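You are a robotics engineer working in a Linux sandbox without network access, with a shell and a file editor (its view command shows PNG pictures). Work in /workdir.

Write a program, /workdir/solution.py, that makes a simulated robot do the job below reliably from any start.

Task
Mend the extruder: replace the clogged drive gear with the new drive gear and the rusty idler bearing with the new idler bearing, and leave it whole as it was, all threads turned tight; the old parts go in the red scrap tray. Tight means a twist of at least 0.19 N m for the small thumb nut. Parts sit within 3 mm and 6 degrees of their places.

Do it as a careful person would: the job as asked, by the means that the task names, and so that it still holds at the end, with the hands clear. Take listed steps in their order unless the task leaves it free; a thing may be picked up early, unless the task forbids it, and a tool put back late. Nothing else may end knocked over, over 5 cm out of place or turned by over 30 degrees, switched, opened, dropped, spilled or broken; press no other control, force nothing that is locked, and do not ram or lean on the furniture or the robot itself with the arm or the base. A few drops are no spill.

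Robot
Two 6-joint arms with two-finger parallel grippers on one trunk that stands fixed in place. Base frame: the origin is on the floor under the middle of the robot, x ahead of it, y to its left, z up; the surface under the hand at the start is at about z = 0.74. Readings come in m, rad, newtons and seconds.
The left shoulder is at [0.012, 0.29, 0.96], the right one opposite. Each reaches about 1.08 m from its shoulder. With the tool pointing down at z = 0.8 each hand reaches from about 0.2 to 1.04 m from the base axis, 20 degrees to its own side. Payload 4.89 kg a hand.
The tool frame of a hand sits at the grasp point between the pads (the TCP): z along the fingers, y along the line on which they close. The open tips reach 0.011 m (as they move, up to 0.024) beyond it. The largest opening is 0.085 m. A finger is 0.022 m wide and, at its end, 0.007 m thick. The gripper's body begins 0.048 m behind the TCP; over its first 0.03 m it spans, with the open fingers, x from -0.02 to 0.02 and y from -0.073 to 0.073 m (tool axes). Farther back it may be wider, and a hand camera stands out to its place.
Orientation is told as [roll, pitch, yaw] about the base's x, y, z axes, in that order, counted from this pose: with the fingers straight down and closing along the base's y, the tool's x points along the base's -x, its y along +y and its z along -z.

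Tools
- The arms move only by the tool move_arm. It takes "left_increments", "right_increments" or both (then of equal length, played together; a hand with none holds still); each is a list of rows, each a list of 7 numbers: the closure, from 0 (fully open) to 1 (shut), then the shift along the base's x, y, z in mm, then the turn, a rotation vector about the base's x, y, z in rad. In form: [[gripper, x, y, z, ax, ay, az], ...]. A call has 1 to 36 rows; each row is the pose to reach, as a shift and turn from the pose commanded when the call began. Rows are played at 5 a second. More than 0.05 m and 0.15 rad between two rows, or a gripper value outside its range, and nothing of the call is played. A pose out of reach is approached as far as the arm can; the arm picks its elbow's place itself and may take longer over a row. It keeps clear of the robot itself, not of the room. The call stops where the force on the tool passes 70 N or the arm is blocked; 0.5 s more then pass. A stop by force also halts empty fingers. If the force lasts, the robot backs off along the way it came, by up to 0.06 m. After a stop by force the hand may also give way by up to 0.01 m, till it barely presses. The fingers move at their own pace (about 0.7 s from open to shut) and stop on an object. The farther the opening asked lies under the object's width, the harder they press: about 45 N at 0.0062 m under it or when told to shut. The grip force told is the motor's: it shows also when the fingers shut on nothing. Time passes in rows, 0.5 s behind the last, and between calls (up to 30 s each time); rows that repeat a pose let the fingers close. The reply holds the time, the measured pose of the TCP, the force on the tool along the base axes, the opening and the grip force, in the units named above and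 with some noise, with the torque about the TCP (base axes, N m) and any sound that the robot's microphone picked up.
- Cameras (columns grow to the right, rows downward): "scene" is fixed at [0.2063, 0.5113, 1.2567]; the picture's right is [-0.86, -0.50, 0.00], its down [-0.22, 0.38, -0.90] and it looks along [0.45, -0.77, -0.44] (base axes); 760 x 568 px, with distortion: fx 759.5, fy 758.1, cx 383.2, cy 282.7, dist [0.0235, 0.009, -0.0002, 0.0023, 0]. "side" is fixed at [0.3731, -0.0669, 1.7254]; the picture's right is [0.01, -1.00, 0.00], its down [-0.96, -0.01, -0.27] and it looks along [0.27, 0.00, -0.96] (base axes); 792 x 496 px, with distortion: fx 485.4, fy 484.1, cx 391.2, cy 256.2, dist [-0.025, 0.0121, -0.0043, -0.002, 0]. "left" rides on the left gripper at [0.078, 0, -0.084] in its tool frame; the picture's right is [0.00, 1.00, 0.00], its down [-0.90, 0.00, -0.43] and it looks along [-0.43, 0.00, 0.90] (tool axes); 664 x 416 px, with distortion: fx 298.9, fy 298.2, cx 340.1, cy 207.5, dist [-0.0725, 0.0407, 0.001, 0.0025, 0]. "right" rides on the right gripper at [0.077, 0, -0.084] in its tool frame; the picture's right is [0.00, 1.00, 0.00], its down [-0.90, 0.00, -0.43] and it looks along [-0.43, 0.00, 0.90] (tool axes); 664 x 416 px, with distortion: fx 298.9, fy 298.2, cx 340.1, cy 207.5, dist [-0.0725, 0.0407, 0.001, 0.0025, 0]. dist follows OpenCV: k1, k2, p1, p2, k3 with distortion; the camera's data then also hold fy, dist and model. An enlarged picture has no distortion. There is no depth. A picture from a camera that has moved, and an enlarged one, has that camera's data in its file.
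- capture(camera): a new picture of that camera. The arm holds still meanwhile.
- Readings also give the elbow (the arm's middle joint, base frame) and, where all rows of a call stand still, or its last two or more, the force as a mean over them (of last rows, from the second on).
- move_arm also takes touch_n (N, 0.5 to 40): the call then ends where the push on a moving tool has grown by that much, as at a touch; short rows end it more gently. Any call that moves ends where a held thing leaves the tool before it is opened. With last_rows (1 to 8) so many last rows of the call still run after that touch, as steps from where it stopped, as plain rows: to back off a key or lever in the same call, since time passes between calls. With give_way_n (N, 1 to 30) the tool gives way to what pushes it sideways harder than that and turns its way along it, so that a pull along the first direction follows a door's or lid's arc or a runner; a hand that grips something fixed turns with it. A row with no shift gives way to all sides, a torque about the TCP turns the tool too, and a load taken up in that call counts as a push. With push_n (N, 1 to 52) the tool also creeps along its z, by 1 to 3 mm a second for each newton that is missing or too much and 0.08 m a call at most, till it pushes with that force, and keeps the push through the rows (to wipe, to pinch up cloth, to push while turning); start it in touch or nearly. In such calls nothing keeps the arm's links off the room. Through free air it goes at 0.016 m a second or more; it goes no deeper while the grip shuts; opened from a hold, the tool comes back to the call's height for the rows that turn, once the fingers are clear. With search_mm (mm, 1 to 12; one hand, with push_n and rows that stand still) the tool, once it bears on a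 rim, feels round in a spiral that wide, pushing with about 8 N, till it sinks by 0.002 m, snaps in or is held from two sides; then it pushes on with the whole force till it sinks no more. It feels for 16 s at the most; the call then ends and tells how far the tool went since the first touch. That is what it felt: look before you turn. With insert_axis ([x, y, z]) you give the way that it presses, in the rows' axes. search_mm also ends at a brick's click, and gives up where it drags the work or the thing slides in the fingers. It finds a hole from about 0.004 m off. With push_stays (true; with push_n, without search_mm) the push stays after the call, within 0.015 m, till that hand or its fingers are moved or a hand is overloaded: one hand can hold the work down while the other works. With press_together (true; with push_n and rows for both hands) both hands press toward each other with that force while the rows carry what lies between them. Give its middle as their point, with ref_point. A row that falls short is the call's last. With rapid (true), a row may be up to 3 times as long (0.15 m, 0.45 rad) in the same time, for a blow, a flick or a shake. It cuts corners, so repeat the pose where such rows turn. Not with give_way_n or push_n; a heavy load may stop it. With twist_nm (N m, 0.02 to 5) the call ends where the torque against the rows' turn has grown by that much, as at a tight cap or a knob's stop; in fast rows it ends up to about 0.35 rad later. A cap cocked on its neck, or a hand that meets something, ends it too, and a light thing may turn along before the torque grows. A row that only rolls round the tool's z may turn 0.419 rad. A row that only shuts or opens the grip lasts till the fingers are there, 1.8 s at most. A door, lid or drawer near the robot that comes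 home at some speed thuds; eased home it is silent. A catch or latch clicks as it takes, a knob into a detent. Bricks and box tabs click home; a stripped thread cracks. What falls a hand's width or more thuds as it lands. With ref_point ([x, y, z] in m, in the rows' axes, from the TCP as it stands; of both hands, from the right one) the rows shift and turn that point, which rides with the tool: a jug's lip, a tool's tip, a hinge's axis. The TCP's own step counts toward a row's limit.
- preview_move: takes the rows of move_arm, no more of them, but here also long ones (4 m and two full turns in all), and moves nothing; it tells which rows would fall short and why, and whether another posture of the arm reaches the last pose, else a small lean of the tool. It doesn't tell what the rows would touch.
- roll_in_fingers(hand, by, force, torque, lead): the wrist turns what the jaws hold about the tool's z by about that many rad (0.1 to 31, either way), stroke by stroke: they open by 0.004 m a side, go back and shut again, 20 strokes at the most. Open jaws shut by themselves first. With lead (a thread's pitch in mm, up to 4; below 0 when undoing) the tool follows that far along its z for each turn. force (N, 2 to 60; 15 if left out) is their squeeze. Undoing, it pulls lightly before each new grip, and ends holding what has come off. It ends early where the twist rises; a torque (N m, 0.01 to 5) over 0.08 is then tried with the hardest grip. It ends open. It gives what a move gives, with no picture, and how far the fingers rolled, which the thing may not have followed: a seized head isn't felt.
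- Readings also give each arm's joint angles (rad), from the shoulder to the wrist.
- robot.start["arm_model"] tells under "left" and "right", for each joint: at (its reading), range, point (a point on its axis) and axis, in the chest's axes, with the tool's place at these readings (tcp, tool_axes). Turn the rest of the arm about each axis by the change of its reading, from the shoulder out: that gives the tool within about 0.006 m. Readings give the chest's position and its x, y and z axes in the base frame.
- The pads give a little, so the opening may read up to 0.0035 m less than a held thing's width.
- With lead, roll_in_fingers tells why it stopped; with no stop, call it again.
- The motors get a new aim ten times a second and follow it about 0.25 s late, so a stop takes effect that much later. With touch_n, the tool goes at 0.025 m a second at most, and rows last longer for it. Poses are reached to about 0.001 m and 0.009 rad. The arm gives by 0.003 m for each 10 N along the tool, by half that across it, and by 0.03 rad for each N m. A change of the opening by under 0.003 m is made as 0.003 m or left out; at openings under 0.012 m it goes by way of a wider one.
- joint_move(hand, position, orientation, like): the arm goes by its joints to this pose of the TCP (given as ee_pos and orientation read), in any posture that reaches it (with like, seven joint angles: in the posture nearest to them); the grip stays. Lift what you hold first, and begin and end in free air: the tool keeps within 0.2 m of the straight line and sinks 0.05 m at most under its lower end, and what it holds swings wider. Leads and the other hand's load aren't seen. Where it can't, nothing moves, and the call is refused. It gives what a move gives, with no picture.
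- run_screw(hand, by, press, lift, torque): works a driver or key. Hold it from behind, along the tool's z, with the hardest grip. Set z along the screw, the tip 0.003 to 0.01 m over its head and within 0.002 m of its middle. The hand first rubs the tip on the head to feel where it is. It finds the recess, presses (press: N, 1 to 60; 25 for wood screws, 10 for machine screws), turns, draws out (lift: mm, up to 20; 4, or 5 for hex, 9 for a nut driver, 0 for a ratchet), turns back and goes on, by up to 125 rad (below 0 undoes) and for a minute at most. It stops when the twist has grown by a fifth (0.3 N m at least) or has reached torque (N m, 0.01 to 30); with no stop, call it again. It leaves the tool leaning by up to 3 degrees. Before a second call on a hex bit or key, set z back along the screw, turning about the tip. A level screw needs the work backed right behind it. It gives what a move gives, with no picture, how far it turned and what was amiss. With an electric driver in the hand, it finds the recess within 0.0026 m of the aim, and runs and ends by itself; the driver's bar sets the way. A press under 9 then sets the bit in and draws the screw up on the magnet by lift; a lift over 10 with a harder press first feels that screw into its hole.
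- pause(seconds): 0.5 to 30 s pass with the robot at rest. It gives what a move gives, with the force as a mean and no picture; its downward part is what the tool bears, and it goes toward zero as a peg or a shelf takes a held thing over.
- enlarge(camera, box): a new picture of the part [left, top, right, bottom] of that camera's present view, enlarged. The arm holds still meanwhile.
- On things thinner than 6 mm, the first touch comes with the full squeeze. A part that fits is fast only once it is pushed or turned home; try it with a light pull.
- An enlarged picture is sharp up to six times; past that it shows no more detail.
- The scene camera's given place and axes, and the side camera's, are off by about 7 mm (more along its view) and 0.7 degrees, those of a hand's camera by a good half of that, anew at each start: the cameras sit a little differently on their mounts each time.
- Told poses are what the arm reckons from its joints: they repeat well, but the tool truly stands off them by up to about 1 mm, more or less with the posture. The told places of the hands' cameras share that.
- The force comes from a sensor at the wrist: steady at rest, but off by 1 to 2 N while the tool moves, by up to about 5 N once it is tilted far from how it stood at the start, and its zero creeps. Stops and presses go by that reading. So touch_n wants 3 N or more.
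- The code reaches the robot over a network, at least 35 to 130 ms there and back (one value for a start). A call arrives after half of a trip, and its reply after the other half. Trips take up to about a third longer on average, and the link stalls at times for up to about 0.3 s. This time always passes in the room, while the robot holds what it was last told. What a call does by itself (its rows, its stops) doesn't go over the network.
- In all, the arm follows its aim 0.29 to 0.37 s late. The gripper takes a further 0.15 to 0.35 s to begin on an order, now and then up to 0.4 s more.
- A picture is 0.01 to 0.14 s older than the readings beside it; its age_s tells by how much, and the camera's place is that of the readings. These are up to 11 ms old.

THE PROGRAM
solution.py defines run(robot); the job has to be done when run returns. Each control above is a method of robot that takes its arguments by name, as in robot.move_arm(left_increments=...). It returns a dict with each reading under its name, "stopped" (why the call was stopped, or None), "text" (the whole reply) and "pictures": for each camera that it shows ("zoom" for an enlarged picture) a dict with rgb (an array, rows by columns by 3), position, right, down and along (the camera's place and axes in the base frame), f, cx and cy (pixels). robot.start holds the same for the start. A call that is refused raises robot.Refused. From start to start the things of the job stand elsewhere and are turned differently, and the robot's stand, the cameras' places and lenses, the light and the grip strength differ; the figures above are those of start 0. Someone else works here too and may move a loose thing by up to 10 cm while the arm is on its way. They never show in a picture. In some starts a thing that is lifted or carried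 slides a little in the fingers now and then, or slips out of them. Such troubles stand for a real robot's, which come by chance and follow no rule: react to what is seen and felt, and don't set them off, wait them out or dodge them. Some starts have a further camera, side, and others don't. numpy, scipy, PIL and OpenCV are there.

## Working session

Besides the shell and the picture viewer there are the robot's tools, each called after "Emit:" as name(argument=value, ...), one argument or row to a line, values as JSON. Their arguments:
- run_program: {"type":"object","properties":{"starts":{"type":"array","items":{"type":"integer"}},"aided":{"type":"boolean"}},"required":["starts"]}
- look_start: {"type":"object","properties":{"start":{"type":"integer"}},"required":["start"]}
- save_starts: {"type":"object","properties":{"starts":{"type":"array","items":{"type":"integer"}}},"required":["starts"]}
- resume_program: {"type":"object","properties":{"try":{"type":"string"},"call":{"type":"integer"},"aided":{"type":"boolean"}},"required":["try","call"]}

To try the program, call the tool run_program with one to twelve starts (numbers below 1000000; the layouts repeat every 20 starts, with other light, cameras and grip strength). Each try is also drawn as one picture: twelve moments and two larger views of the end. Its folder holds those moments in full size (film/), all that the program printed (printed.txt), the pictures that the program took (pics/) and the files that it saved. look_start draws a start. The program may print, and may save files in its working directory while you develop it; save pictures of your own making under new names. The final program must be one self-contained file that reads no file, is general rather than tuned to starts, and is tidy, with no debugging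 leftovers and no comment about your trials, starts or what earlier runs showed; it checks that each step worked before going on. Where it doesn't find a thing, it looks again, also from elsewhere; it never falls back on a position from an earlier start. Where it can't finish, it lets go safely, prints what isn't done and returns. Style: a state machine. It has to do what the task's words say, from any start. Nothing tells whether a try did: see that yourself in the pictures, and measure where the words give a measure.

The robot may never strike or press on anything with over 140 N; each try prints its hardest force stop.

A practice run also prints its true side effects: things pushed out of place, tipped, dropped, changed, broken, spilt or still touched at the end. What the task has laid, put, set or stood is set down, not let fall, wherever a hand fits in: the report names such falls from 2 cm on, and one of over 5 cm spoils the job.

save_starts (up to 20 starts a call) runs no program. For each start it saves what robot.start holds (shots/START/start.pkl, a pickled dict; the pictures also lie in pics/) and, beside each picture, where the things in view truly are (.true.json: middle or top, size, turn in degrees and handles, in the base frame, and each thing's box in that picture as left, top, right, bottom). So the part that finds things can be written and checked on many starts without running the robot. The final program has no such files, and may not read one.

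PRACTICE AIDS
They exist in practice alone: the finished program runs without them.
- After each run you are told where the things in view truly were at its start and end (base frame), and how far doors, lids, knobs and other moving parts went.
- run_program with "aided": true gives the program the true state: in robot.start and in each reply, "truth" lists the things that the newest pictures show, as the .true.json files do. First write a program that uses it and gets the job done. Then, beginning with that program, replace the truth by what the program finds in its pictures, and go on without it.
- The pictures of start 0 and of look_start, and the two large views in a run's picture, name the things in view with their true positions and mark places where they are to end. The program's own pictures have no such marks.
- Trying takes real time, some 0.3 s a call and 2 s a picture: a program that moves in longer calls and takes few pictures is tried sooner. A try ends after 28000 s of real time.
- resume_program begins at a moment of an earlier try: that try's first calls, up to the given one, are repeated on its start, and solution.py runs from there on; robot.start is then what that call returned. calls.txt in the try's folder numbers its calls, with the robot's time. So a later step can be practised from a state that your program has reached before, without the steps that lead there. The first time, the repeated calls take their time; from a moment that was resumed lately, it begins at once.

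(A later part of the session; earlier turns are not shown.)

```bash
cd /workdir && cat src/p2_vision.py src/p3_arm.py
```

```text
# --------------------------------------------------------------------------
# Pictures, and fitting shapes to their edges
# --------------------------------------------------------------------------

Fit = namedtuple("Fit", "pose quality")
Match = namedtuple("Match", "view points pixels normals strength scale")

# How a thing looks from afar: a patch of this size at this height, in one of
# these tints.  `light` weighs lightness; past `limit` a tint is just "another".
Look = namedtuple("Look", "half_x half_y height yaws tints light limit")
ROUND, ANY_YAW = np.zeros(1), np.radians(np.arange(0, 180, 5))
ORANGE, YELLOW, GREY = (0.55, 0.72, -0.3), (-0.05, 1.5, 0.2), (-0.17, -0.3, 0.1)
COVER_LOOK = Look(46 * MM, 16 * MM, 20 * MM, ANY_YAW, [ORANGE], 0.15, 0.8)
CLOSED_LOOK = Look(46 * MM, 16 * MM, COVER_TOP, ANY_YAW, [ORANGE, YELLOW, (0.25, 1.0, 0.0)], 0.3, 0.8)
DECK_LOOK = Look(47 * MM, 24 * MM, DECK_TOP, ANY_YAW, [(-0.16, -0.32, -1.5)], 0.6, 0.7)
NUT_LOOK = Look(12 * MM, 12 * MM, 10 * MM, ROUND, [YELLOW, (-0.05, 0.9, 0.2)], 0.3, 0.8)
NEW_GEAR_LOOK = Look(9 * MM, 9 * MM, 10 * MM, ROUND, [(0.07, 0.55, -0.42), (0.0, 0.6, 0.2)], 0.5, 0.6)
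NEW_BEARING_LOOK = Look(10 * MM, 10 * MM, 10 * MM, ROUND, [(-0.38, -0.62, -0.4)], 0.5, 0.6)
OLD_GEAR_LOOK = Look(9 * MM, 9 * MM, 10 * MM, ROUND, [(-0.05, -0.05, -0.8)], 0.7, 0.6)
OLD_BEARING_LOOK = Look(11 * MM, 11 * MM, 10 * MM, ROUND, [(0.1, -0.2, -0.9), (0.5, 0.2, -0.9)], 0.7, 0.6)
SCRAP_LOOK = Look(70 * MM, 55 * MM, 14 * MM, ANY_YAW, [(1.2, -0.34, -1.1)], 0.1, 1.0)
SPARES_LOOK = Look(100 * MM, 80 * MM, 5 * MM, ANY_YAW, [GREY], 0.15, 0.3)
LEAFLET_LOOK = Look(15 * MM, 210 * MM, 0.0, np.radians(np.arange(-40, 41, 2)), [GREY], 0.15, 0.3)
SEARCH_AREA = ((0.2, 1.05), (-0.62, 0.62))


def camera_pose(picture):
    axes = np.array([picture["right"], picture["down"], picture["along"]], float).T
    return Pose(picture["position"], Rotation.from_matrix(axes).as_matrix())


class View:
    """A hand camera's picture.

    `told` is the camera's told pose and `mount` how it truly sits against that;
    `blinds` are sets of points whose hulls block the view (fingers, a held part);
    `wood` is the tint that the table has for this camera, against which all tints are taken.
    """

    def __init__(self, picture, told, mount, blinds=(), wood=0.0):
        self.rgb = np.asarray(picture["rgb"], np.float32)
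        self.smooth = cv2.GaussianBlur(self.rgb, (0, 0), 0.8)
        self.focal = np.array([picture["f"], picture.get("fy") or picture["f"]])
        self.centre = np.array([picture["cx"], picture["cy"]])
        self.lens = picture.get("dist")
        self.told, self.mount, self.wood = told, mount, wood
        self.clear = np.zeros(self.rgb.shape[:2], np.float32)
        self.clear[4:-4, 4:-4] = 1
        self.clear = self.without(blinds).clear

    def without(self, blinds):
        """The same view with more of it blocked."""
        blocked = np.zeros(self.clear.shape, np.uint8)
        for points in blinds:
            cv2.fillConvexPoly(blocked, cv2.convexHull(self.project(points).astype(np.int32)), 1)
        view = copy(self)
        view.clear = self.clear * (1 - cv2.dilate(blocked, np.ones((5, 5), np.uint8)))
        return view

    @property
    def camera(self):
        return self.told * self.mount

    def project(self, points, camera=None):
        local = (camera or self.camera).inverse()(points)
        flat = np.clip(local[..., :2] / np.maximum(local[..., 2:], MM), -1.6, 1.6)
        if self.lens is not None:
            k1, k2, p1, p2, k3 = self.lens
            x, y = flat[..., 0], flat[..., 1]
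            r2 = x * x + y * y
            gain = 1 + r2 * (k1 + r2 * (k2 + r2 * k3))
            flat = np.stack([x * gain + 2 * p1 * x * y + p2 * (r2 + 2 * x * x),
                             y * gain + 2 * p2 * x * y + p1 * (r2 + 2 * y * y)], axis=-1)
        return flat * self.focal + self.centre

    def pixel_size(self, point):
        return self.camera.inverse()(point)[..., 2] / self.focal[0]

    def shows(self, points):
        """Which points lie in the picture and are not behind the gripper."""
        return sample(self.clear, self.project(points)) > 0.5

    def tints(self, points):
        return tints_of(sample(self.smooth, self.project(points))) - self.wood

    def stencil(self, look):
        """The same view in black and white: white where it has the tint of this look."""
        view = copy(self)
        likeness = np.clip(2 - 2.5 * unlikeness(tints_of(self.smooth) - self.wood, look) / look.limit, 0, 1)
        view.rgb = view.smooth = np.dstack([100 * likeness] * 3).astype(np.float32)
        return view

    def trace(self, shape, pose):
        """The shape's visible outline: its points, their pixels and their normals in the picture."""
        points, tangents = shape.silhouette(pose.inverse()(self.camera.at))
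        seen = self.shows(pose(points))
        points, tangents = points[seen], tangents[seen]
        pixels = self.project(pose(points))
        along = self.project(pose(points + 0.1 * MM * tangents)) - pixels
        normals = along[:, ::-1] * [-1, 1] / np.maximum(norm(along), 1e-9)[:, None]
        return points, pixels, normals

    def edge_field(self, blur):
        """Per pixel, the direction (as a double angle) of the edge there, fading out on weak ones."""
        image = cv2.GaussianBlur(self.rgb, (0, 0), blur)
        dx, dy = (cv2.Sobel(image, cv2.CV_32F, i, 1 - i, scale=blur / 8) for i in (1, 0))
        field = np.dstack([(dx * dx - dy * dy).sum(2), (2 * dx * dy).sum(2)])
        return field / ((dx * dx + dy * dy).sum(2, keepdims=True) + 5.0 ** 2)


def tints_of(rgb):
    """Redness, yellowness and lightness, as logarithms."""
    red, green, blue = np.moveaxis(np.log(rgb + 12), -1, 0)
    return np.stack([red - green, green - blue, green], axis=-1)


def sample(image, pixels):
    """The image's values at these pixels, whatever the shape of their array."""
    flat = np.asarray(pixels, np.float32).reshape(-1, 2)
    if not len(flat):
        return np.zeros(pixels.shape[:-1] + image.shape[2:])
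    grid = np.resize(flat, (-(-len(flat) // 1000), 1000, 2))
    values = cv2.remap(image, grid, None, cv2.INTER_LINEAR, borderMode=cv2.BORDER_REPLICATE)
    return values.reshape(grid.size // 2, -1)[:len(flat)].reshape(pixels.shape[:-1] + image.shape[2:])


def weakest(scores, normals):
    """The mean score along an outline for the direction in which it is least, so that one straight edge won't do."""
    angles = np.arange(8) * np.pi / 8
    weights = (normals @ [np.cos(angles), np.sin(angles)]) ** 2 + 1e-3
    return np.min(scores @ weights / weights.sum(axis=0), axis=-1)


def slide(view, shape, poses, reach, grain=0.6 * MM):
    """Of these poses, each slid up to `reach` on its level, the one that best lies on edges."""
    scale = view.pixel_size(poses[0].at + UP * shape.highs.mean())
    blur = max(0.9, grain / scale)
    field = view.edge_field(blur)
    steps = np.arange(-reach, reach + 1e-9, blur * scale)
    shifts = np.array([(x, y, 0.0) for x, y in product(steps, steps) if np.hypot(x, y) <= reach])
    fits = [Fit(poses[0], -1.0)]
    for pose in poses:
        points, pixels, normals = view.trace(shape, pose)
        if len(points) < 12:
            continue
        some = np.linspace(0, len(points) - 1, min(len(points), 160)).astype(int)
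        rates = [(view.project(pose(points[some]) + MM * axis) - pixels[some]) / MM
                 for axis in np.eye(3)[:2]]
        moved = pixels[some] + shifts[:, :1, None] * rates[0] + shifts[:, 1:2, None] * rates[1]
        nx, ny = normals[some].T
        agreement = np.sum(sample(field, moved) * np.c_[nx * nx - ny * ny, 2 * nx * ny], axis=-1)
        scores = weakest(np.maximum(agreement, 0) ** 2, normals[some])
        fits.append(Fit(Pose(pose.at + shifts[scores.argmax()], pose.axes), scores.max()))
    return best(fits)


def match(view, shape, pose, reach):
    """For each visible outline point, the likeliest edge across it within about `reach`."""
    points, pixels, normals = view.trace(shape, pose)
    scale = view.pixel_size(pose.at + UP * shape.highs.mean())
    spread = max(reach / scale, 1.5)
    offsets = np.arange(-np.ceil(2 * spread) - 1, np.ceil(2 * spread) + 1.1, 0.5)
    across = pixels[:, None] + offsets[:, None] * normals[:, None]
    tangents = normals[:, None, ::-1] * [-1, 1]
    profile = sum(sample(view.smooth, across + side * tangents) for side in (-1.5, 0, 1.5)) / 3
    slope = norm(profile[:, 2:] - profile[:, :-2])
    before, middle, after = slope[:, :-2], slope[:, 1:-1], slope[:, 2:]
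    merit = np.sqrt(middle) * np.exp(-0.5 * (offsets[2:-2] / spread) ** 2)
    merit *= (middle >= before) & (middle >= after)
    peak = (np.arange(len(points)), merit.argmax(axis=1))
    bend = np.minimum(before[peak] - 2 * middle[peak] + after[peak], -1e-6)
    found = offsets[2:-2][peak[1]] + np.clip(0.25 * (before[peak] - after[peak]) / bend, -0.5, 0.5)
    strength = np.clip((middle[peak] - 2.5) / 6, 0, 1) * (merit[peak] > 0)
    return Match(view, points, pixels + found[:, None] * normals, normals, strength, scale)


def misfit(found, pose, mount):
    """How far each outline point lies from its edge, in metres at the thing."""
    pixels = found.view.project(pose(found.points), found.view.told * mount)
    return np.sum((pixels - found.pixels) * found.normals, axis=1) * found.scale


def adjust(matches, pose, mount, doubt, tolerance):
    """Robust least squares for the pose and the mount; `doubt` says how far each of their 12 numbers may stray."""
    free = np.flatnonzero(doubt)
    strength = np.concatenate([found.strength for found in matches])

    def misfits(step):
        return np.concatenate([misfit(found, pose.nudged(step[:6]), mount.nudged(step[6:]))
                               for found in matches])

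    step = np.zeros(12)
    for _ in range(4):
        errors = misfits(step)
        rates = np.array([misfits(step + 1e-5 * np.eye(12)[i]) - errors for i in free]).T / 1e-5
        weights = strength / (1 + (errors / tolerance) ** 2) ** 2 / (0.5 * MM) ** 2
        prior = 1 / np.asarray(doubt)[free] ** 2
        step[free] -= np.linalg.solve(rates.T @ (weights[:, None] * rates) + np.diag(prior),
                                      rates.T @ (weights * errors) + prior * step[free])
    return pose.nudged(step[:6]), mount.nudged(step[6:])


def quality(view, shape, pose):
    """The share of the visible outline that lies on an edge."""
    found = match(view, shape, pose, 0.3 * MM)
    if len(found.points) < max(12, 0.15 * len(shape.points)):
        return 0.0
    close = np.abs(misfit(found, pose, view.mount)) < max(0.25 * MM, 0.8 * found.scale)
    return float(weakest(close * found.strength, found.normals))


def refine(views, shape, pose, doubt, reach=1.2 * MM):
    """Settle the shape on the edges that are near it."""
    for share in (1.0, 0.6, 0.4, 0.25, 0.25):
        matches = [match(view, shape, pose, share * reach) for view in views]
        tolerance = max(share * reach, 0.7 * matches[0].scale)
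        pose, _ = adjust(matches, pose, views[0].mount, np.r_[doubt, np.zeros(6)], tolerance)
    return Fit(pose, min(quality(view, shape, pose) for view in views))


def best(fits):
    return max(fits, key=lambda fit: fit.quality)


def search(view, shape, guesses, reach, doubt):
    """The shape's best fit within `reach` of one of the guesses."""
    size = min(shape.edges[0].half_y, 0.04)
    grain = max(0.3 * MM + 0.02 * size, reach / 28)
    rough = refine([view], shape, slide(view, shape, guesses, reach, grain).pose, doubt, 0.6 * MM + 0.035 * size)
    fine = refine([view], shape, slide(view, shape, [rough.pose], 2 * grain, grain / 3).pose, doubt, 0.6 * MM)
    return best([rough, fine])


def unlikeness(tints, look):
    """How far these tints (against the table's) are from the nearest of a thing's."""
    weights = np.array([1.0, 1.0, look.light])
    return np.min([norm((tints - tint) * weights) for tint in look.tints], axis=0)


def table_grid(cell, height):
    xs, ys = (np.arange(low, high, cell) for low, high in SEARCH_AREA)
    return np.stack(np.meshgrid(xs, ys, [height], indexing="ij"), axis=-1)[:, :, 0]


def patches(view, look, table):
    """The places in the view where a patch of this look stands out most, best first."""
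    cell = np.clip(max(look.half_x, look.half_y) / 12, 2 * MM, 4 * MM)
    grid = table_grid(cell, table + look.height)
    seen = view.shows(grid).astype(np.float32)
    unlike = np.minimum(unlikeness(view.tints(grid), look), look.limit).astype(np.float32)
    border = np.clip(min(look.half_x, look.half_y), 8 * MM, 16 * MM)
    span = int((np.hypot(look.half_x, look.half_y) + 1.5 * border) / cell)
    around = np.stack(np.mgrid[-span:span + 1, -span:span + 1, 0:1], axis=-1)[:, :, 0] * cell
    outline = Prism(0, 0, look.half_x, look.half_y, min(look.half_x, look.half_y, 12 * MM), 0, 0)

    def mean(region):
        kernel = region.astype(np.float32) / region.sum()
        share, total = (cv2.filter2D(image, -1, kernel, borderType=cv2.BORDER_CONSTANT)
                        for image in (seen, unlike * seen))
        return total / np.maximum(share, 1e-3), share

    scores = []
    for yaw in look.yaws:
        distance = outline.side_distance(Pose.level([0, 0, 0], -yaw)(around))
        inside, inside_share = mean(distance <= 0)
        outside, outside_share = mean((distance > 0.2 * border) & (distance < 1.2 * border))
        scores.append((outside - inside) * np.clip(2.5 * np.minimum(inside_share, outside_share) - 1, 0, 1))
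    contrast, yaws = np.max(scores, axis=0), look.yaws[np.argmax(scores, axis=0)]
    while contrast.max() > 0.12 * look.limit:
        peak = np.unravel_index(contrast.argmax(), contrast.shape)
        yield Pose.level(grid[peak] - look.height * UP, yaws[peak])
        contrast[apart(grid, grid[peak]) < max(look.half_x, look.half_y) + border] = 0


def wood_tint(view):
    grid = table_grid(0.01, TABLE)
    return view.wood + np.median(view.tints(grid[view.shows(grid) & (apart(grid, [0.5, 0.0]) < 0.4)]), axis=0)


def table_top(views):
    """Points of the table, and how far each is from its edge or from the end of what the views show of it."""
    cell = 5 * MM
    grid = table_grid(cell, TABLE)
    bare = np.any([view.shows(grid) & (norm(view.tints(grid) * [1, 1, 0.15]) < 0.2) for view in views], axis=0)
    bare = cv2.morphologyEx(np.pad(bare, 1).astype(np.uint8), cv2.MORPH_OPEN, np.ones((5, 5), np.uint8))
    outline = max(cv2.findContours(bare, cv2.RETR_EXTERNAL, cv2.CHAIN_APPROX_SIMPLE)[0], key=cv2.contourArea)
    top = cv2.fillConvexPoly(np.zeros_like(bare), cv2.convexHull(outline), 1)
    inland = cell * cv2.distanceTransform(top, cv2.DIST_L2, 5)[1:-1:3, 1:-1:3]
    return grid[::3, ::3][inland > 0], inland[inland > 0]


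# --------------------------------------------------------------------------
# An arm with its gripper and camera
# --------------------------------------------------------------------------

class Trouble(Exception):
    """A step did not go as planned."""


class Arm:
    """Poses are those of the hand frame: at the grasp point, z up the fingers, the camera toward -x."""

    WIDEST = 0.085
    REACH = (0.28, 0.88)
    WRIST_RANGE = 2.65
    WRIST_OFFSET = 0.133
    GIVE = 0.33 * MM
    ROW_SHIFT, ROW_CARRY, ROW_TURN, ROW_ROLL, ROWS = 0.045, 0.025, 0.14, 0.41, 36

    def __init__(self, robot, readings, side):
        self.robot, self.readings, self.side = robot, readings, side
        self.sign = 1 if side == "left" else -1
        self.base = np.add(readings["chest position"], readings["arm_model"][side]["point"][0])
        self.aim = self.pose
        self.width = min(self.opening, self.WIDEST)
        self.picture = readings["pictures"].get(side) or robot.capture(camera=side)["pictures"][side]
        self.camera = self.pose.inverse() * camera_pose(self.picture)
        self.mount = ORIGIN
        self.table = TABLE
        self.wood = 0.0
        self.held = self.grip = self.bite = None

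    def reading(self, name):
        return np.array(self.readings[f"{self.side}_{name}"], float)

    @property
    def pose(self):
        axes = Rotation.from_euler("xyz", self.reading("orientation")).as_matrix()
        return Pose(self.reading("ee_pos"), axes)

    @property
    def opening(self):
        return float(self.reading("opening"))

    @property
    def force(self):
        """The force on the tool: the mean over the last still rows, where there is one."""
        steady = f"{self.side}_mean force" in self.readings
        return self.reading("mean force" if steady else "wrist_force")

    @property
    def slipped(self):
        return self.held is not None and self.opening < self.bite - 3.5 * MM

    def hold(self, part, pose, bite):
        """From now on the part, which is at this pose and `bite` wide between the pads, goes with the hand."""
        self.held, self.grip, self.bite = part, self.aim.inverse() * pose, bite

    def points(self, width=0.0):
        """Points all over the hand and what it holds, in the hand frame."""
        if self.held:
            return np.vstack([hand_points(self.bite), self.grip(self.held.hull)])
        return hand_points(max(self.width, width))

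    def reaches(self, point):
        distance = apart(point, self.base)
        return (self.REACH[0] < distance) & (distance < self.REACH[1])

    def middle_yaw(self, point):
        """The yaw at which the wrist is in the middle of its range, over this point."""
        dx, dy = point[:2] - self.base[:2]
        return np.arctan2(dy, dx) + self.sign * np.arcsin(self.WRIST_OFFSET / np.hypot(dx, dy))

    def can_turn_to(self, yaw, point):
        return abs(wrap(yaw - self.middle_yaw(point))) <= self.WRIST_RANGE

    def line(self, start, end, step=ROW_SHIFT):
        """Poses from start to end, turning the way round that the wrist allows."""
        yaws = [self.middle_yaw(pose.at) + wrap(pose.yaw - self.middle_yaw(pose.at)) for pose in (start, end)]
        leans = [turn_vector(turn(-pose.yaw * UP) @ pose.axes) for pose in (start, end)]
        angle = np.hypot(yaws[1] - yaws[0], norm(leans[1] - leans[0]))
        count = int(np.ceil(max(norm(end.at - start.at) / step, angle / self.ROW_TURN, 1e-6)))
        return [Pose(start.at + share * (end.at - start.at),
                     turn((yaws[0] + share * (yaws[1] - yaws[0])) * UP)
                     @ turn(leans[0] + share * (leans[1] - leans[0])))
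                for share in np.arange(1, count + 1) / count]

    def roll(self, start, angle, rise=0.0):
        """Poses that turn the hand about its fingers and raise it as they go."""
        count = max(1, int(np.ceil(abs(angle) / self.ROW_ROLL)))
        return [start.nudged(share * np.r_[rise * UP, angle * UP]) for share in np.arange(1, count + 1) / count]

    def increments(self, poses, widths):
        rows, before = [], np.zeros(3)
        for pose, width in zip(poses, widths):
            vector = turn_vector(pose.axes @ self.aim.axes.T)
            if norm(vector - before) > np.pi:
                vector *= 1 - 2 * np.pi / norm(vector)
            rows.append([float(x) for x in (1 - width / self.WIDEST, *(pose.at - self.aim.at) / MM, *vector)])
            before = vector
        return rows

    def play(self, poses, widths=None, **options):
        """Go through these poses.  Tells whether a touch, a twist or a push ended it early."""
        widths = np.broadcast_to(self.width if widths is None else widths, len(poses))
        for first in range(0, len(poses), self.ROWS):
            rows = slice(first, first + self.ROWS)
            reply = self.robot.move_arm(**{f"{self.side}_increments": self.increments(poses[rows], widths[rows])},
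                                        **options)
            self.readings.pop(f"{self.side}_mean force", None)
            self.readings.update(reply)
            self.width = float(widths[rows][-1])
            self.aim = self.pose if reply["stopped"] else poses[rows][-1]
            if self.slipped:
                raise Trouble(f"the {self.held.name} slipped out of the {self.side} hand")
            if reply["stopped"]:
                if not options:
                    raise Trouble(f"the {self.side} arm was stopped: {reply['stopped']}")
                return True
        return False

    def move(self, *poses, width=None, settle=True, careful=False):
        """Go through free air by way of these poses; if `careful`, slowly and stopping at a touch.

        Where there are several poses, the fingers wait with their new width till the first is reached.
        """
        rows, widths, step = [], [], 5 * MM if careful else self.ROW_CARRY if self.held else self.ROW_SHIFT
        for pose in poses:
            waiting = width is None or (len(poses) > 1 and not rows)
            rows += self.line(rows[-1] if rows else self.aim, pose, step) + [pose]
            widths += [self.width if waiting else width] * (len(rows) - len(widths))
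        rows = rows + rows[-1:] if settle else rows[:-1]
        if self.play(rows, (widths + widths[-1:])[:len(rows)], **({"touch_n": 6} if careful else {})):
            raise Trouble(f"the {self.side} hand met something on its way")
        if settle:
            error = self.pose.at - self.aim.at
            if norm(error) > 8 * MM:
                self.aim = self.pose
                raise Trouble(f"the {self.side} arm fell short of its aim")
            share = 0.4 if norm(error) < 1.5 * MM else 1.0
            self.aim = self.aim.nudged(share * np.r_[error, turn_vector(self.pose.axes @ self.aim.axes.T)])

    def feel(self, pose, step=1.5 * MM, force=4.0):
        """Go slowly toward the pose; tells whether something was touched on the way."""
        return self.play(self.line(self.aim, pose, step), touch_n=force)

    def push(self, force, rows, **options):
        """Press straight down with this force, ease off again, and tell the pose that was reached."""
        self.play([self.aim] * rows, push_n=force, insert_axis=[0, 0, -1], **options)
        level, reached = self.aim, self.pose
        self.aim = Pose(at_height(level.at, reached.at[2]), level.axes)
        for _ in range(6):
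            if self.force[2] < 3:
                break
            eased = self.aim.raised(self.force[2] * self.GIVE)
            self.play(self.line(self.aim, eased, 3 * MM) + [eased] * 2, touch_n=40)
            self.aim = Pose(at_height(level.at, self.pose.at[2]), level.axes)
        return reached

    def set_fingers(self, width):
        self.play([self.aim], width)

    def look(self, points=None, in_hand=False):
        """A picture, enlarged round these points if any; with `in_hand`, all in the hand frame."""
        if points is None:
            picture = self.robot.capture(camera=self.side)["pictures"][self.side]
        else:
            picture = self.robot.enlarge(camera=self.side, box=self.box(points, in_hand))["pictures"]["zoom"]
        blinds = [prism.shell(8 * MM) for prism in finger_solids(self.opening)]
        if in_hand:
            return View(picture, self.camera, self.mount, blinds)
        if self.held:
            blinds += [self.grip(prism.shell(8 * MM)) for prism in self.held.shape.solids]
        told = camera_pose(picture)
        hand = told * self.camera.inverse()
        return View(picture, told, self.mount, [hand(points) for points in blinds], self.wood)

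    def box(self, points, in_hand):
        """The part of the camera's picture that shows these points."""
        view = View(self.picture, self.camera if in_hand else self.pose * self.camera, self.mount)
        size = np.array(view.rgb.shape[1::-1])
        pixels = np.clip(view.project(points), 0, size)
        low, high = pixels.min(axis=0), pixels.max(axis=0)
        span = size * np.clip(np.max((high - low + 6) / size), 1 / 6, 1)
        corner = np.clip((low + high - span) / 2, 0, size - span)
        return [int(x) for x in (*corner, *(corner + span))]
```

```bash
cd /workdir && cat src/p4_things.py; sed -n 1,420p src/p5_job.py
```

```text
# --------------------------------------------------------------------------
# The things on the table
# --------------------------------------------------------------------------

# A way to take a part: the hand's pose, the part's width between the pads, and
# how much room (as a length) it would have to gain to be preferred.
Grip = namedtuple("Grip", "pose width cost")


class Thing:
    """While it is `lost`, its pose is only where it was last known to be."""

    def __init__(self, name, shape, look):
        self.name, self.shape, self.look = name, shape, look
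        self.pose, self.lost = None, True
        self.hull = np.vstack([prism.shell(8 * MM) for prism in shape.solids])


class Part(Thing):
    """A thing that has a seat on the extruder, on a peg whose top is at the height `entry`.

    It is gripped with the finger tips `lift` above its foot, and is safely on its
    peg once its foot is `catch` below the entry.  While it is `mounted` it stands
    `rise` above its seat.
    """

    def __init__(self, name, shape, look, seat, entry, lift, catch, mounted):
        super().__init__(name, shape, look)
        self.seat, self.entry, self.lift, self.catch = Pose(seat), entry, lift, catch
        self.mounted, self.lost, self.rise = mounted, not mounted, 0.0
        self.width = 2 * shape.solids[0].half_y
        self.height = shape.solids[0].high
        self.centre = self.height / 2 * UP
        self.spins = np.arange(6) * LOBE / 6 if shape is NUT else [0.0]

    @property
    def middle(self):
        return self.pose(self.centre)

    def fits(self, view, spot, reach, rise):
        """Fits of it near a level pose on the ground: standing, as it was last seen, and any way up."""
        standing = [spot * Pose.level(ORIGIN.at, yaw) for yaw in self.swings]
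        yield search(view, self.shape, standing, reach, [0.01, 0.01, rise, 0, 0, 0.1])
        if not self.lost:
            yield search(view, self.shape, [self.pose], reach, [0.01, 0.01, 4 * MM, 0.15, 0.15, 0.1])
        yield best(self.fallen_fits(view, spot, reach, rise))

    def upright_grip(self, foot, yaw, offset=0.0):
        return Pose.level(foot + offset * heading(yaw) + (self.lift + finger_length(self.width)) * UP, yaw)


class RoundPart(Part):
    """A nut, a gear or a bearing: alike from both faces."""

    def __init__(self, *details):
        super().__init__(*details)
        self.swings = self.spins

    def fallen_fits(self, view, spot, reach, rise):
        for lean in (np.pi / 2, 1.2, 0.8, 0.4):
            axes = turn([0, -lean, 0]) @ turn(LOBE / 2 * UP)
            resting = Pose(-at_height(axes @ self.centre, (self.hull @ axes[2]).min()), axes)
            guesses = [Pose.level(spot.at, yaw) * resting for yaw in np.radians(np.arange(0, 360, 15))]
            yield search(view, self.shape, guesses, reach, [0.01, 0.01, rise, 0.15, 0.15, 0.1])

    def grips(self, ground):
        """Across its middle; one that lies is taken off centre, so that it can be tipped onto its face."""
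        if self.pose.tilt < 0.25:
            ways = [(yaw, self.width, 0.0, self.height / 2 - self.lift, 4.5 * MM, 0.0)
                    for yaw in np.radians(np.arange(-165, 181, 15))]
        else:
            along = np.arctan2(*self.pose.axes[1::-1, 2])
            ways = [(along + half * np.pi, self.width, 4 * MM, 4.5 * MM, 3 * MM, 0.0) for half in (0, 1)]
            if self.pose.tilt > 1.4:
                ways += [(along + half * np.pi, self.height, 0.0, 4.5 * MM, 3 * MM, 6 * MM) for half in (-0.5, 0.5)]
        for (yaw, width, offset, depth, spare, cost), pitch, shift, shallow in product(
                ways, (0, 1, -1), (0, 1, -1), (0, 1)):
            tips = Pose.level(self.middle, yaw, 0.4 * pitch)
            tips = tips * Pose([6 * MM * shift - offset, 0, shallow * spare - depth])
            corner = tips.at[2] - 11 * MM * np.sin(tips.tilt)
            yield Grip(tips.raised(max(0.0, ground + 1.5 * MM - corner)).backed(finger_length(width)), width,
                       cost + (5 * abs(pitch) + 2.5 * abs(shift) + 4 * shallow) * MM)


class Cover(Part):
    """`holds` are its grips in its own frame: from above, from below, and by either long edge of its plate."""

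    def __init__(self, *details):
        super().__init__(*details)
        self.swings = np.linspace(-0.2, 0.2, 9)
        thickness = COVER_PLATE.high - COVER_PLATE.low
        tips = [Grip(Pose([x * MM, 0, self.lift]), self.width, abs(x) * 0.1 * MM) for x in (0, -28, 28)]
        tips += [Grip(Pose([x * MM, 0, self.height - MM], turn([np.pi, 0, 0])), self.width, 0.0) for x in (-28, 28)]
        tips += [Grip(Pose([x * MM, side * 4 * MM, self.height - thickness / 2], turn([-side * np.pi / 2, 0, 0])),
                      thickness, 0.0) for x in (-16, 16) for side in (-1, 1)]
        self.holds = [grip._replace(pose=grip.pose.backed(finger_length(grip.width)) * roll)
                      for grip in tips for roll in (ORIGIN, HALF_TURN)]

    def fallen_fits(self, view, spot, reach, rise):
        """It can hang or lean in any way, so it is first fitted to the outline of its colour alone."""
        stencil, doubt = view.stencil(self.look), [0.02] * 3 + [0.3] * 3
        for pitch, roll in product((-0.6, 0.0, 0.6), np.arange(8) * np.pi / 4):
            pose = spot * Pose(self.centre, turn([0, pitch, 0]) @ turn([roll, 0, 0])) * Pose(-self.centre)
            for stride in (12 * MM, 5 * MM):
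                pose = refine([stencil], self.shape, pose, doubt, stride).pose
            yield refine([view], self.shape, pose, doubt, 1.5 * MM)

    def grips(self, ground):
        grips = [Grip(self.pose * hold.pose * Pose(-18 * MM * UP, turn([0, pitch, 0])).backed(18 * MM), hold.width,
                      hold.cost + 10 * MM * abs(pitch)) for hold in self.holds for pitch in (0.0, -0.6, 0.6)]
        return [grip for grip in grips if grip.pose.tilt < 0.85]


# --------------------------------------------------------------------------
# The job
# --------------------------------------------------------------------------

class Job:
    CARRY, TRAVEL, OVER_LEAFLET, SURVEY = 0.075, 0.155, 0.33, 0.42
    FAIR_FIT, GOOD_FIT, SURE_FIT = 0.36, 0.52, 0.66
    PITCH, THREAD = 1 * MM, 6 * MM
    PULL = 5.5
    TIGHT, TIGHT_ENOUGH = 0.30, 0.225
    ATTEMPTS = 8

    def __init__(self, robot):
        self.robot = robot
        readings = dict(robot.start)
        self.left, self.right = self.arms = [Arm(robot, readings, side) for side in ("left", "right")]
        self.leaflet = Thing("leaflet", LEAFLET, LEAFLET_LOOK)
        self.body = Thing("extruder", Shape(BODY_EDGES, BODY_SOLIDS), DECK_LOOK)
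        self.scrap = Thing("scrap tray", SCRAP_TRAY, SCRAP_LOOK)
        self.spares = Thing("spares tray", SPARES_TRAY, SPARES_LOOK)
        self.nuts = [RoundPart(f"{which} thumb nut", NUT, NUT_LOOK, [end * STUD_X * MM, 0, COVER_TOP], STUD_TOP,
                               2 * MM, 4 * MM, True) for which, end in (("first", -1), ("second", 1))]
        self.cover = Cover("cover", COVER, COVER_LOOK, [0, 0, DECK_TOP], STUD_TOP, 16.5 * MM, 5 * MM, True)
        gear = ([-PEG_X * MM, 0, DECK_TOP], PEG_TOP, 5.5 * MM, 4 * MM)
        bearing = ([PEG_X * MM, 0, DECK_TOP + 2 * MM], PEG_TOP, 2 * MM, 1 * MM)
        self.old_gear = RoundPart("clogged gear", GEAR, OLD_GEAR_LOOK, *gear, True)
        self.old_bearing = RoundPart("rusty bearing", BEARING, OLD_BEARING_LOOK, *bearing, True)
        self.new_gear = RoundPart("new gear", GEAR, NEW_GEAR_LOOK, *gear, False)
        self.new_bearing = RoundPart("new bearing", BEARING, NEW_BEARING_LOOK, *bearing, False)
        self.parts = [self.cover, *self.nuts, self.old_gear, self.old_bearing, self.new_gear, self.new_bearing]
        self.things = [self.leaflet, self.body, self.scrap, self.spares, *self.parts]
        self.spots = self.inland = None
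        self.ends_known = False
        self.failed_grips = []
        self.state = self.attempts = 0

    # ---- the state machine -----------------------------------------------

    def states(self):
        first, second = self.nuts
        return [
            ("look over the table", self.survey),
            ("find the leaflet, whose drawings look like the parts", lambda: self.find(self.leaflet)),
            ("find the extruder, the trays and the new parts", lambda: self.find(*self.things[1:])),
            ("calibrate the left camera", lambda: self.calibrate(self.left)),
            ("calibrate the right camera", lambda: self.calibrate(self.right)),
            ("take the first thumb nut off", lambda: self.take_nut_off(first)),
            ("take the second thumb nut off", lambda: self.take_nut_off(second)),
            ("take the cover off", self.take_cover_off),
            ("tell the gear's end from the bearing's", self.tell_ends),
            ("scrap the clogged gear", lambda: self.scrap_part(self.old_gear)),
            ("scrap the rusty bearing", lambda: self.scrap_part(self.old_bearing)),
            ("fit the new gear", lambda: self.fit_part(self.new_gear)),
            ("fit the new bearing", lambda: self.fit_part(self.new_bearing)),
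            ("fit the cover", lambda: self.fit_part(self.cover)),
            ("tighten the first thumb nut", lambda: self.put_nut_on(first)),
            ("tighten the second thumb nut", lambda: self.put_nut_on(second)),
            ("check that the first thumb nut is still tight", lambda: self.put_nut_on(first)),
            ("check that the old parts are in the scrap tray", self.inspect_scrap),
        ]

    def run(self):
        """Each state leads to the next; trouble leads through recovery back to the same state."""
        states = self.states()
        while self.state < len(states) and self.attempts < self.ATTEMPTS:
            name, action = states[self.state]
            if self.attempt(name, *[self.recover] * (self.attempts > 0), action):
                self.state, self.attempts = self.state + 1, 0
                print(f"done: {name}")
            else:
                self.attempts += 1
        self.leave()
        for name, _ in states[self.state:]:
            print(f"NOT DONE: {name}")

    def attempt(self, name, *steps):
        try:
            for step in steps:
                step()
        except (Trouble, self.robot.Refused, ValueError) as trouble:
            print(f"trouble at '{name}': {trouble}")
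            return False
        return True

    def recover(self):
        """Back to empty hands in free air, with the places of all things known."""
        self.free_hands()
        if self.spots is None:
            return
        self.find(self.body, self.scrap)
        for part in self.parts:
            if part.lost:
                self.seek(part)
            if not part.mounted and BASE.side_distance((self.body.pose.inverse() * part.pose)(part.hull)).min() < 0:
                self.park_part(self.pick(part, self.body.pose.at))

    def free_hands(self):
        for arm in sorted(self.arms, key=lambda arm: arm.held is not None):
            self.withdraw(arm)
        for arm in self.arms:
            if arm.held:
                self.park_part(arm)

    def withdraw(self, arm):
        """Back out of wherever the hand is; a part that has slipped or that sticks is left behind."""
        arm.aim = arm.pose
        if arm.held and (arm.slipped or arm.held.mounted):
            self.let_go(arm, lost=True)
        if arm.aim.at[2] < arm.table + self.TRAVEL - 5 * MM or arm.aim.tilt > 0.6:
            if not arm.held:
                arm.set_fingers(min(arm.opening + 8 * MM, arm.WIDEST))
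            clear = arm.aim.backed(45 * MM)
            if arm.feel(clear, 4 * MM, 7.0) and arm.held:
                self.let_go(arm, lost=True)
            arm.move(clear, settle=False)

    def leave(self):
        any(self.attempt("empty the hands", self.free_hands) for _ in range(3))
        for arm in self.arms:
            self.attempt(f"move the {arm.side} arm clear", lambda: self.rest(arm))

    # ---- getting about -----------------------------------------------------

    def other(self, arm):
        return self.left if arm is self.right else self.right

    @property
    def worker(self):
        """The arm that works on the extruder."""
        return self.right if self.right.reaches(self.body.pose.at) else self.left

    def placed(self, thing):
        """Where a thing stands, as far as known."""
        if thing not in self.parts:
            return thing.pose
        if thing.mounted:
            return self.body.pose and self.body.pose * thing.seat.raised(thing.rise)
        return None if thing.lost else thing.pose

    def room(self, points, but=None, floor=0.0):
        """How far each point is from the things, leaving one out, and all that is lower than `floor`."""
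        room = np.ones(len(points))
        for thing in self.things:
            pose = self.placed(thing)
            if pose and thing is not but:
                local = pose.inverse()(points)
                for prism in thing.shape.solids:
                    if pose.tilt > 0.1 or pose.at[2] + prism.high > floor:
                        room = np.minimum(room, prism.distance(local))
        return room

    def travel(self, arm, pose, width=None, settle=True):
        """Up, across and down to a pose in free air, no higher than is needed to clear things."""
        points = arm.points(width or 0.0)[::2]
        levels = [self.CARRY] * (arm.held is not None) + [self.TRAVEL, self.OVER_LEAFLET]
        for heights in sorted(product(levels, repeat=2), key=sum):
            ends = [end.raised(max(0.0, arm.table + height - end.at[2]))
                    for end, height in zip((arm.aim, pose), heights)]
            if self.room(np.vstack([step(points) for step in [ends[0], *arm.line(*ends, 0.02)]])).min() > 10 * MM:
                break
        way = [end for end, low in zip(ends, (arm.aim, pose)) if end.at[2] > low.at[2] + 3 * MM]
        arm.move(*way, pose, width=width, settle=settle)

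    def rest(self, arm):
        pose = Pose.level([0.48, 0.46 * arm.sign, TABLE + self.OVER_LEAFLET], 0.0)
        if norm(arm.aim.at - pose.at) > 0.02:
            self.travel(arm, pose, settle=False)

    def go(self, arm, pose, width=None):
        """Travel there, with the other arm out of the way."""
        self.rest(self.other(arm))
        self.travel(arm, pose, width)

    def hover(self, arm, point, yaw, width=None):
        self.go(arm, Pose.level(at_height(point, arm.table + self.TRAVEL), yaw), width)

    def visit(self, arm, part, width=None, aside=0.0):
        """Hover over the part's seat, or beside it, and measure the extruder from there."""
        yaw = 0.0 if part in self.nuts else self.axis_yaw(arm)
        across = heading(yaw + np.pi / 2)
        self.hover(arm, self.body.pose(part.seat.at) - np.copysign(aside, across[0]) * across, yaw, width)
        self.measure_body(arm)

    def axis_yaw(self, arm):
        """A yaw with the fingers closing across the extruder, the camera on the robot's side if it can be."""
        yaws = [wrap(self.body.pose.yaw), wrap(self.body.pose.yaw + np.pi)]
        return min(yaws, key=lambda yaw: abs(yaw) + 0.3 * abs(wrap(yaw - arm.aim.yaw))
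                   + 9 * (not arm.can_turn_to(yaw, self.body.pose.at)))

    # ---- finding and measuring ---------------------------------------------

    def floors(self, arm):
        """The level faces that a part can rest on above the table, from the highest down: height, frame, outline."""
        faces = [(COVER_TOP, self.body, COVER_PLATE)] * self.cover.mounted
        faces += [(DECK_TOP, self.body, DECK), (BASE.high, self.body, BASE)]
        faces += [(TRAY_FLOOR, tray, tray.shape.edges[0]) for tray in (self.scrap, self.spares)]
        return [(arm.table + z, thing.pose.inverse(), outline) for z, thing, outline in faces if thing.pose]

    def ground(self, arm, point):
        """The height of the floor that is next under a point."""
        return next((z for z, frame, outline in self.floors(arm)
                     if z < point[2] and outline.side_distance(frame(point)) < 0), arm.table)

    def landing(self, arm, eye, point, height):
        """Where a thing stands, if its spot at this height is seen in line with the point."""
        def foot(z):
            return at_height(eye + (point - eye) * (z + height - eye[2]) / (point[2] - eye[2]), z)

        return foot(next((z for z, frame, outline in self.floors(arm)
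                          if outline.side_distance(frame(foot(z))) < 0), arm.table))

    def body_shape(self, with_parts=False):
        """The extruder as it now is; the parts on it hide some of it, and may lend their edges."""
        edges = BODY_EDGES + (PEG_EDGES if self.ends_known and not self.cover.mounted else [])
        solids = list(BODY_SOLIDS)
        for part in self.parts:
            if part.mounted:
                place = part.seat.raised(part.rise).at
                solids += [prism.moved(place) for prism in part.shape.solids]
                if with_parts and part is self.cover:
                    edges += [prism.moved(place) for prism in part.shape.edges[:3]]
                if with_parts and part in self.nuts:
                    edges.append(part.shape.edges[1].moved(place))
        return Shape(edges, solids)

    def locate(self, view, shape, guess, reach, swing, rise=2 * MM):
        """Fit a shape that stands within `reach` and `swing` of the guess, and about `rise` above or below it."""
        steps = int(np.ceil(swing * shape.edges[0].half_y / (1.5 * MM)))
        guesses = [guess.nudged(np.r_[0, 0, 0, yaw * UP]) for yaw in np.linspace(-swing, swing, 2 * steps + 1)]
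        return search(view, shape, guesses, reach, [0.01, 0.01, rise, 0, 0, 0.1])

    def locate_flat(self, view, thing, guess, reach, swing):
        """The same for a tray or the leaflet, which is then slid along the line of sight onto the table."""
        pose, quality = self.locate(view, thing.shape, guess, reach, swing)
        ray = pose.at - view.camera.at
        return Fit(Pose(pose.at + ray * (guess.at[2] - pose.at[2]) / ray[2], pose.axes), quality)

    def without(self, view, things):
        """The view with those of the things blotted out whose places are known."""
        return view.without([self.placed(thing)(thing.hull) for thing in things
                             if not (thing.lost or thing in self.parts and thing.mounted and self.body.lost)
                             and self.placed(thing)])

    def make_out(self, arm, part, spot, reach, rise=2 * MM):
        """Fit a loose part that rests, whichever way up, within `reach` of a level pose on the ground."""
        points = spot(part.hull) if part.lost else part.pose(part.hull)
        view = arm.look(padded(np.vstack([points, points + 10 * MM * UP]), reach))
        view = self.without(view, [twin for twin in self.parts if twin.shape is part.shape and twin is not part])
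        return self.surest(part.fits(view, spot, reach, rise))

    def surest(self, fits):
        """The first of these fits that is sure, or else the best."""
        found = Fit(None, -1.0)
        for fit in fits:
            found = best([found, fit])
            if found.quality > self.SURE_FIT:
                break
        return found

    def outlooks(self):
        """Places to look from, and whether they are close enough to search the extruder itself."""
        far = [(arm, Pose.level([x, y, TABLE + self.SURVEY], 0.0, pitch), False) for arm, x, y, pitch in
               [(self.right, 0.57, -0.04, -0.05), (self.right, 0.60, -0.04, 0.3),
                (self.left, 0.58, 0.26, 0.05), (self.right, 0.58, -0.3, 0.05),
                (self.left, 0.70, 0.12, 0.2), (self.right, 0.70, -0.15, 0.2),
                (self.left, 0.45, 0.25, 0.3), (self.right, 0.45, -0.25, 0.3)]]
        yield from far[:2]
        if not self.body.lost:
            arm, centre = self.worker, at_height(self.body.pose.at, TABLE)
            for angle in (0.0, 1.3, 2.5, -1.3, -2.5):
                yield arm, Pose.level(centre, arm.middle_yaw(centre) + angle) * Pose([-0.03, 0, 0.21]), True
        yield from far[2:]

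    def overlook(self, arm, pose):
        self.go(arm, pose, arm.WIDEST)
        return arm.look()

    def find(self, *things):
        """Look from one place after another, and be ever less choosy, till the lost ones of the things are found."""
        fits = dict.fromkeys(things, Fit(None, 0.0))
        for number, (arm, pose, close) in enumerate(self.outlooks()):
            wanted = [thing for thing in things if thing.lost and (thing in self.parts or not close)]
            view = self.overlook(arm, pose) if wanted else None
            for thing in wanted:
                fits[thing] = best([fits[thing], self.surest(self.sightings(arm, view, thing, close))])
                if fits[thing].quality > max(self.SURE_FIT - 0.03 * number, self.GOOD_FIT):
                    thing.pose, thing.lost = fits[thing].pose, False
        for thing in things:
            if thing.lost and thing not in (self.leaflet, self.spares):
                raise Trouble(f"cannot find the {thing.name}")

    def sightings(self, arm, view, thing, close):
        """Fits of the thing at those places on the table where this view shows its tint."""
        look = CLOSED_LOOK if thing is self.body and self.cover.mounted else thing.look
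        others = [part for part in self.parts if part.mounted or part.shape in (thing.shape, COVER)]
        others += [self.leaflet] + [self.body] * (not close)
        guesses = patches(self.without(view, others), look, arm.table)
        for guess in islice((guess for guess in guesses if apart(self.spots, guess.at).min() < 0.03), 4):
            if thing is self.leaflet:
                guess = Pose.level(guess([-look.half_x, 0, 0]), guess.yaw, -LEAFLET_SLOPE)
                yield self.locate_flat(view, thing, guess, 0.04, 0.03)
            elif thing in (self.scrap, self.spares):
                yield self.locate_flat(view, thing, guess, 0.012, 0.06)
            elif thing is self.body:
                if thing.pose and abs(wrap(guess.yaw - thing.pose.yaw)) > np.pi / 2:
                    guess = guess * HALF_TURN
                shape = self.body_shape(with_parts=all(nut.mounted for nut in self.nuts))
                yield self.locate(arm.look(guess(padded(thing.hull, 0.012))), shape, guess, 0.012, 0.12, 8 * MM)
            else:
                foot = self.landing(arm, view.camera.at, guess(look.height * UP), look.height)
                yield self.make_out(arm, thing, Pose(foot, guess.axes), 0.02, 8 * MM)

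    def seek(self, part):
        """Find a lost part again: back on its peg, or wherever it has come to rest."""
        seat_taken = any(other.mounted and norm(other.seat.at - part.seat.at) < MM for other in self.parts)
        if part.pose and not seat_taken and apart(part.middle, self.body.pose(part.seat.at)) < 0.06:
            self.visit(self.worker, part, 0.05)
            self.look_at_peg(self.worker, part)
        self.find(part)

    def look_at_peg(self, arm, part):
        """See whether the part is on its peg, and how far above its seat."""
        seat = self.body.pose * part.seat
        rises = np.arange(0, part.entry - part.seat.at[2] + MM, MM)
        view = arm.look(seat(padded(np.vstack([part.hull, part.hull + rises[-1] * UP]), 3 * MM)))
        guesses = [seat.nudged(np.r_[rise * UP, spin * UP]) for rise in rises for spin in part.spins]
        rough = slide(view, part.shape, guesses, 0.0)
        part.pose, quality = refine([view], part.shape, rough.pose, [0.1 * MM, 0.1 * MM, 0.01, 0, 0, 0.1], 0.8 * MM)
        part.mounted, part.lost = quality > self.FAIR_FIT, quality <= self.FAIR_FIT
        part.rise = max(0.0, part.pose.at[2] - seat.at[2])

    def confirm(self, thing, fit):
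        """Take over the fit if it shows that the thing is still about where it was."""
        if fit.quality < self.FAIR_FIT:
            thing.lost = True
            raise Trouble(f"the {thing.name} is not where it was")
        thing.pose = fit.pose

    def measure_body(self, arm):
        guess, shape = Pose.level(at_height(self.body.pose.at, arm.table), self.body.pose.yaw), self.body_shape()
        view = arm.look(guess(padded(self.body.hull, 6 * MM)))
        fit = self.locate(view, shape, guess, 6 * MM, 0.05, 0.0)
        if fit.quality < self.SURE_FIT:
            fit = best([fit, self.locate(view, shape, guess, 12 * MM, 0.25, 0.0)])
        self.confirm(self.body, fit)

    def measure_tray(self, arm):
        self.hover(arm, self.scrap.pose.at + [0.02, 0, 0], 0.0)
        guess = Pose(at_height(self.scrap.pose.at, arm.table), self.scrap.pose.axes)
        view = arm.look(guess(padded(self.scrap.hull, 0.015)))
        self.confirm(self.scrap, self.locate_flat(view, self.scrap, guess, 0.015, 0.06))

    def look_at_part(self, arm, part, reach):
        foot = at_height(part.middle, self.ground(arm, part.middle))
        return self.make_out(arm, part, Pose.level(foot, np.arctan2(*part.pose.axes[1::-1, 0])), reach)

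    def measure_part(self, arm, part, reach):
        self.confirm(part, self.look_at_part(arm, part, reach))

    def measure_neighbours(self, arm, part):
        for other in self.parts:
            if other is not part and not (other.mounted or other.lost) and (
                    apart(other.pose(other.hull), part.middle).min() < 0.05):
                other.pose = best([Fit(other.pose, self.GOOD_FIT), self.look_at_part(arm, other, 20 * MM)]).pose

    def measure_grip(self, arm):
        """Bring up to date how the held part sits in the fingers; False if it cannot be made out."""
        part = arm.held
        view = arm.look(arm.grip(padded(part.hull, 4 * MM)), in_hand=True)
        doubt = [0.01, 0.01, 0.01, 0.01, 0.2, 0.1]
        guesses = [arm.grip * Pose.level(ORIGIN.at, spin) for spin in part.spins]
        fit = refine([view], part.shape, slide(view, part.shape, guesses, 2 * MM, 0.4 * MM).pose, doubt, 0.8 * MM)
        if fit.quality < self.SURE_FIT:
            middle = fit.pose * Pose(part.centre)
            guesses = [middle.nudged(np.array([0, 0, rise, 0, pitch, 0])) * Pose(-part.centre)
                       for rise in np.arange(-9, 7, 3) * MM for pitch in np.arange(-4, 5) * 0.13]
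            fit = best([fit, refine([view], part.shape, slide(view, part.shape, guesses, 10 * MM).pose, doubt)])
        if fit.quality > self.FAIR_FIT:
            arm.grip = fit.pose
        return fit.quality > self.FAIR_FIT

    # ---- picking up and setting down -----------------------------------------

    def best_grip(self, arm, part, liked_yaw):
        """The plainest grip that has not failed and leaves the hand room on its way in, and its camera a view."""
        def cost(grip):
            failures = sum(max(0.0, 1 - pose.angle_to(grip.pose) / 1.2 - norm(pose.at - grip.pose.at) / 0.04)
                           for pose in self.failed_grips)
            return grip.cost + 1.5 * MM * abs(wrap(grip.pose.yaw - liked_yaw)) + 8 * MM * failures

        merit, choice, enough = -1.0, None, 10 * MM
        for grip in sorted(part.grips(self.ground(arm, part.middle)), key=cost):
            if enough - cost(grip) > merit and arm.can_turn_to(grip.pose.yaw, part.middle):
                hand = hand_points(grip.width + 12 * MM)
                way = np.vstack([grip.pose.backed(back)(hand[hand[:, 2] < 0.13]) for back in (0.0, 0.02, 0.04)])
                sight = np.linspace(part.middle, grip.pose.backed(0.06)(arm.camera.at), 30)[3:]
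                room = min(enough, self.room(way, part, way[:, 2].min() - MM).min(),
                           max(self.room(sight, part).min(), 0.0) + 3 * MM)
                if room - cost(grip) > merit:
                    merit, choice = room - cost(grip), grip
        if not choice:
            raise Trouble(f"there is no way to grip the {part.name}")
        return choice

    def close_on(self, arm, part, pose, width):
        """Come in round the part and grip it."""
        if arm.feel(pose, step=3 * MM) and norm(arm.aim.at - pose.at) > 2.5 * MM:
            raise Trouble(f"the fingers met something on their way to the {part.name}")
        arm.set_fingers(0.0)
        if abs(arm.opening - width) > 2.5 * MM:
            part.pose, part.mounted, part.lost = self.placed(part) or part.pose, False, True
            raise Trouble(f"the fingers did not close on the {part.name}")

    def pick(self, part, goal):
        """Pick up a loose part, looking from above and again from close by, and tell with which arm."""
        arm = max(self.arms, key=lambda arm: arm.reaches(part.middle) * (2 + arm.reaches(goal))
                  - apart(arm.base, part.middle))

        def above(grip):
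```

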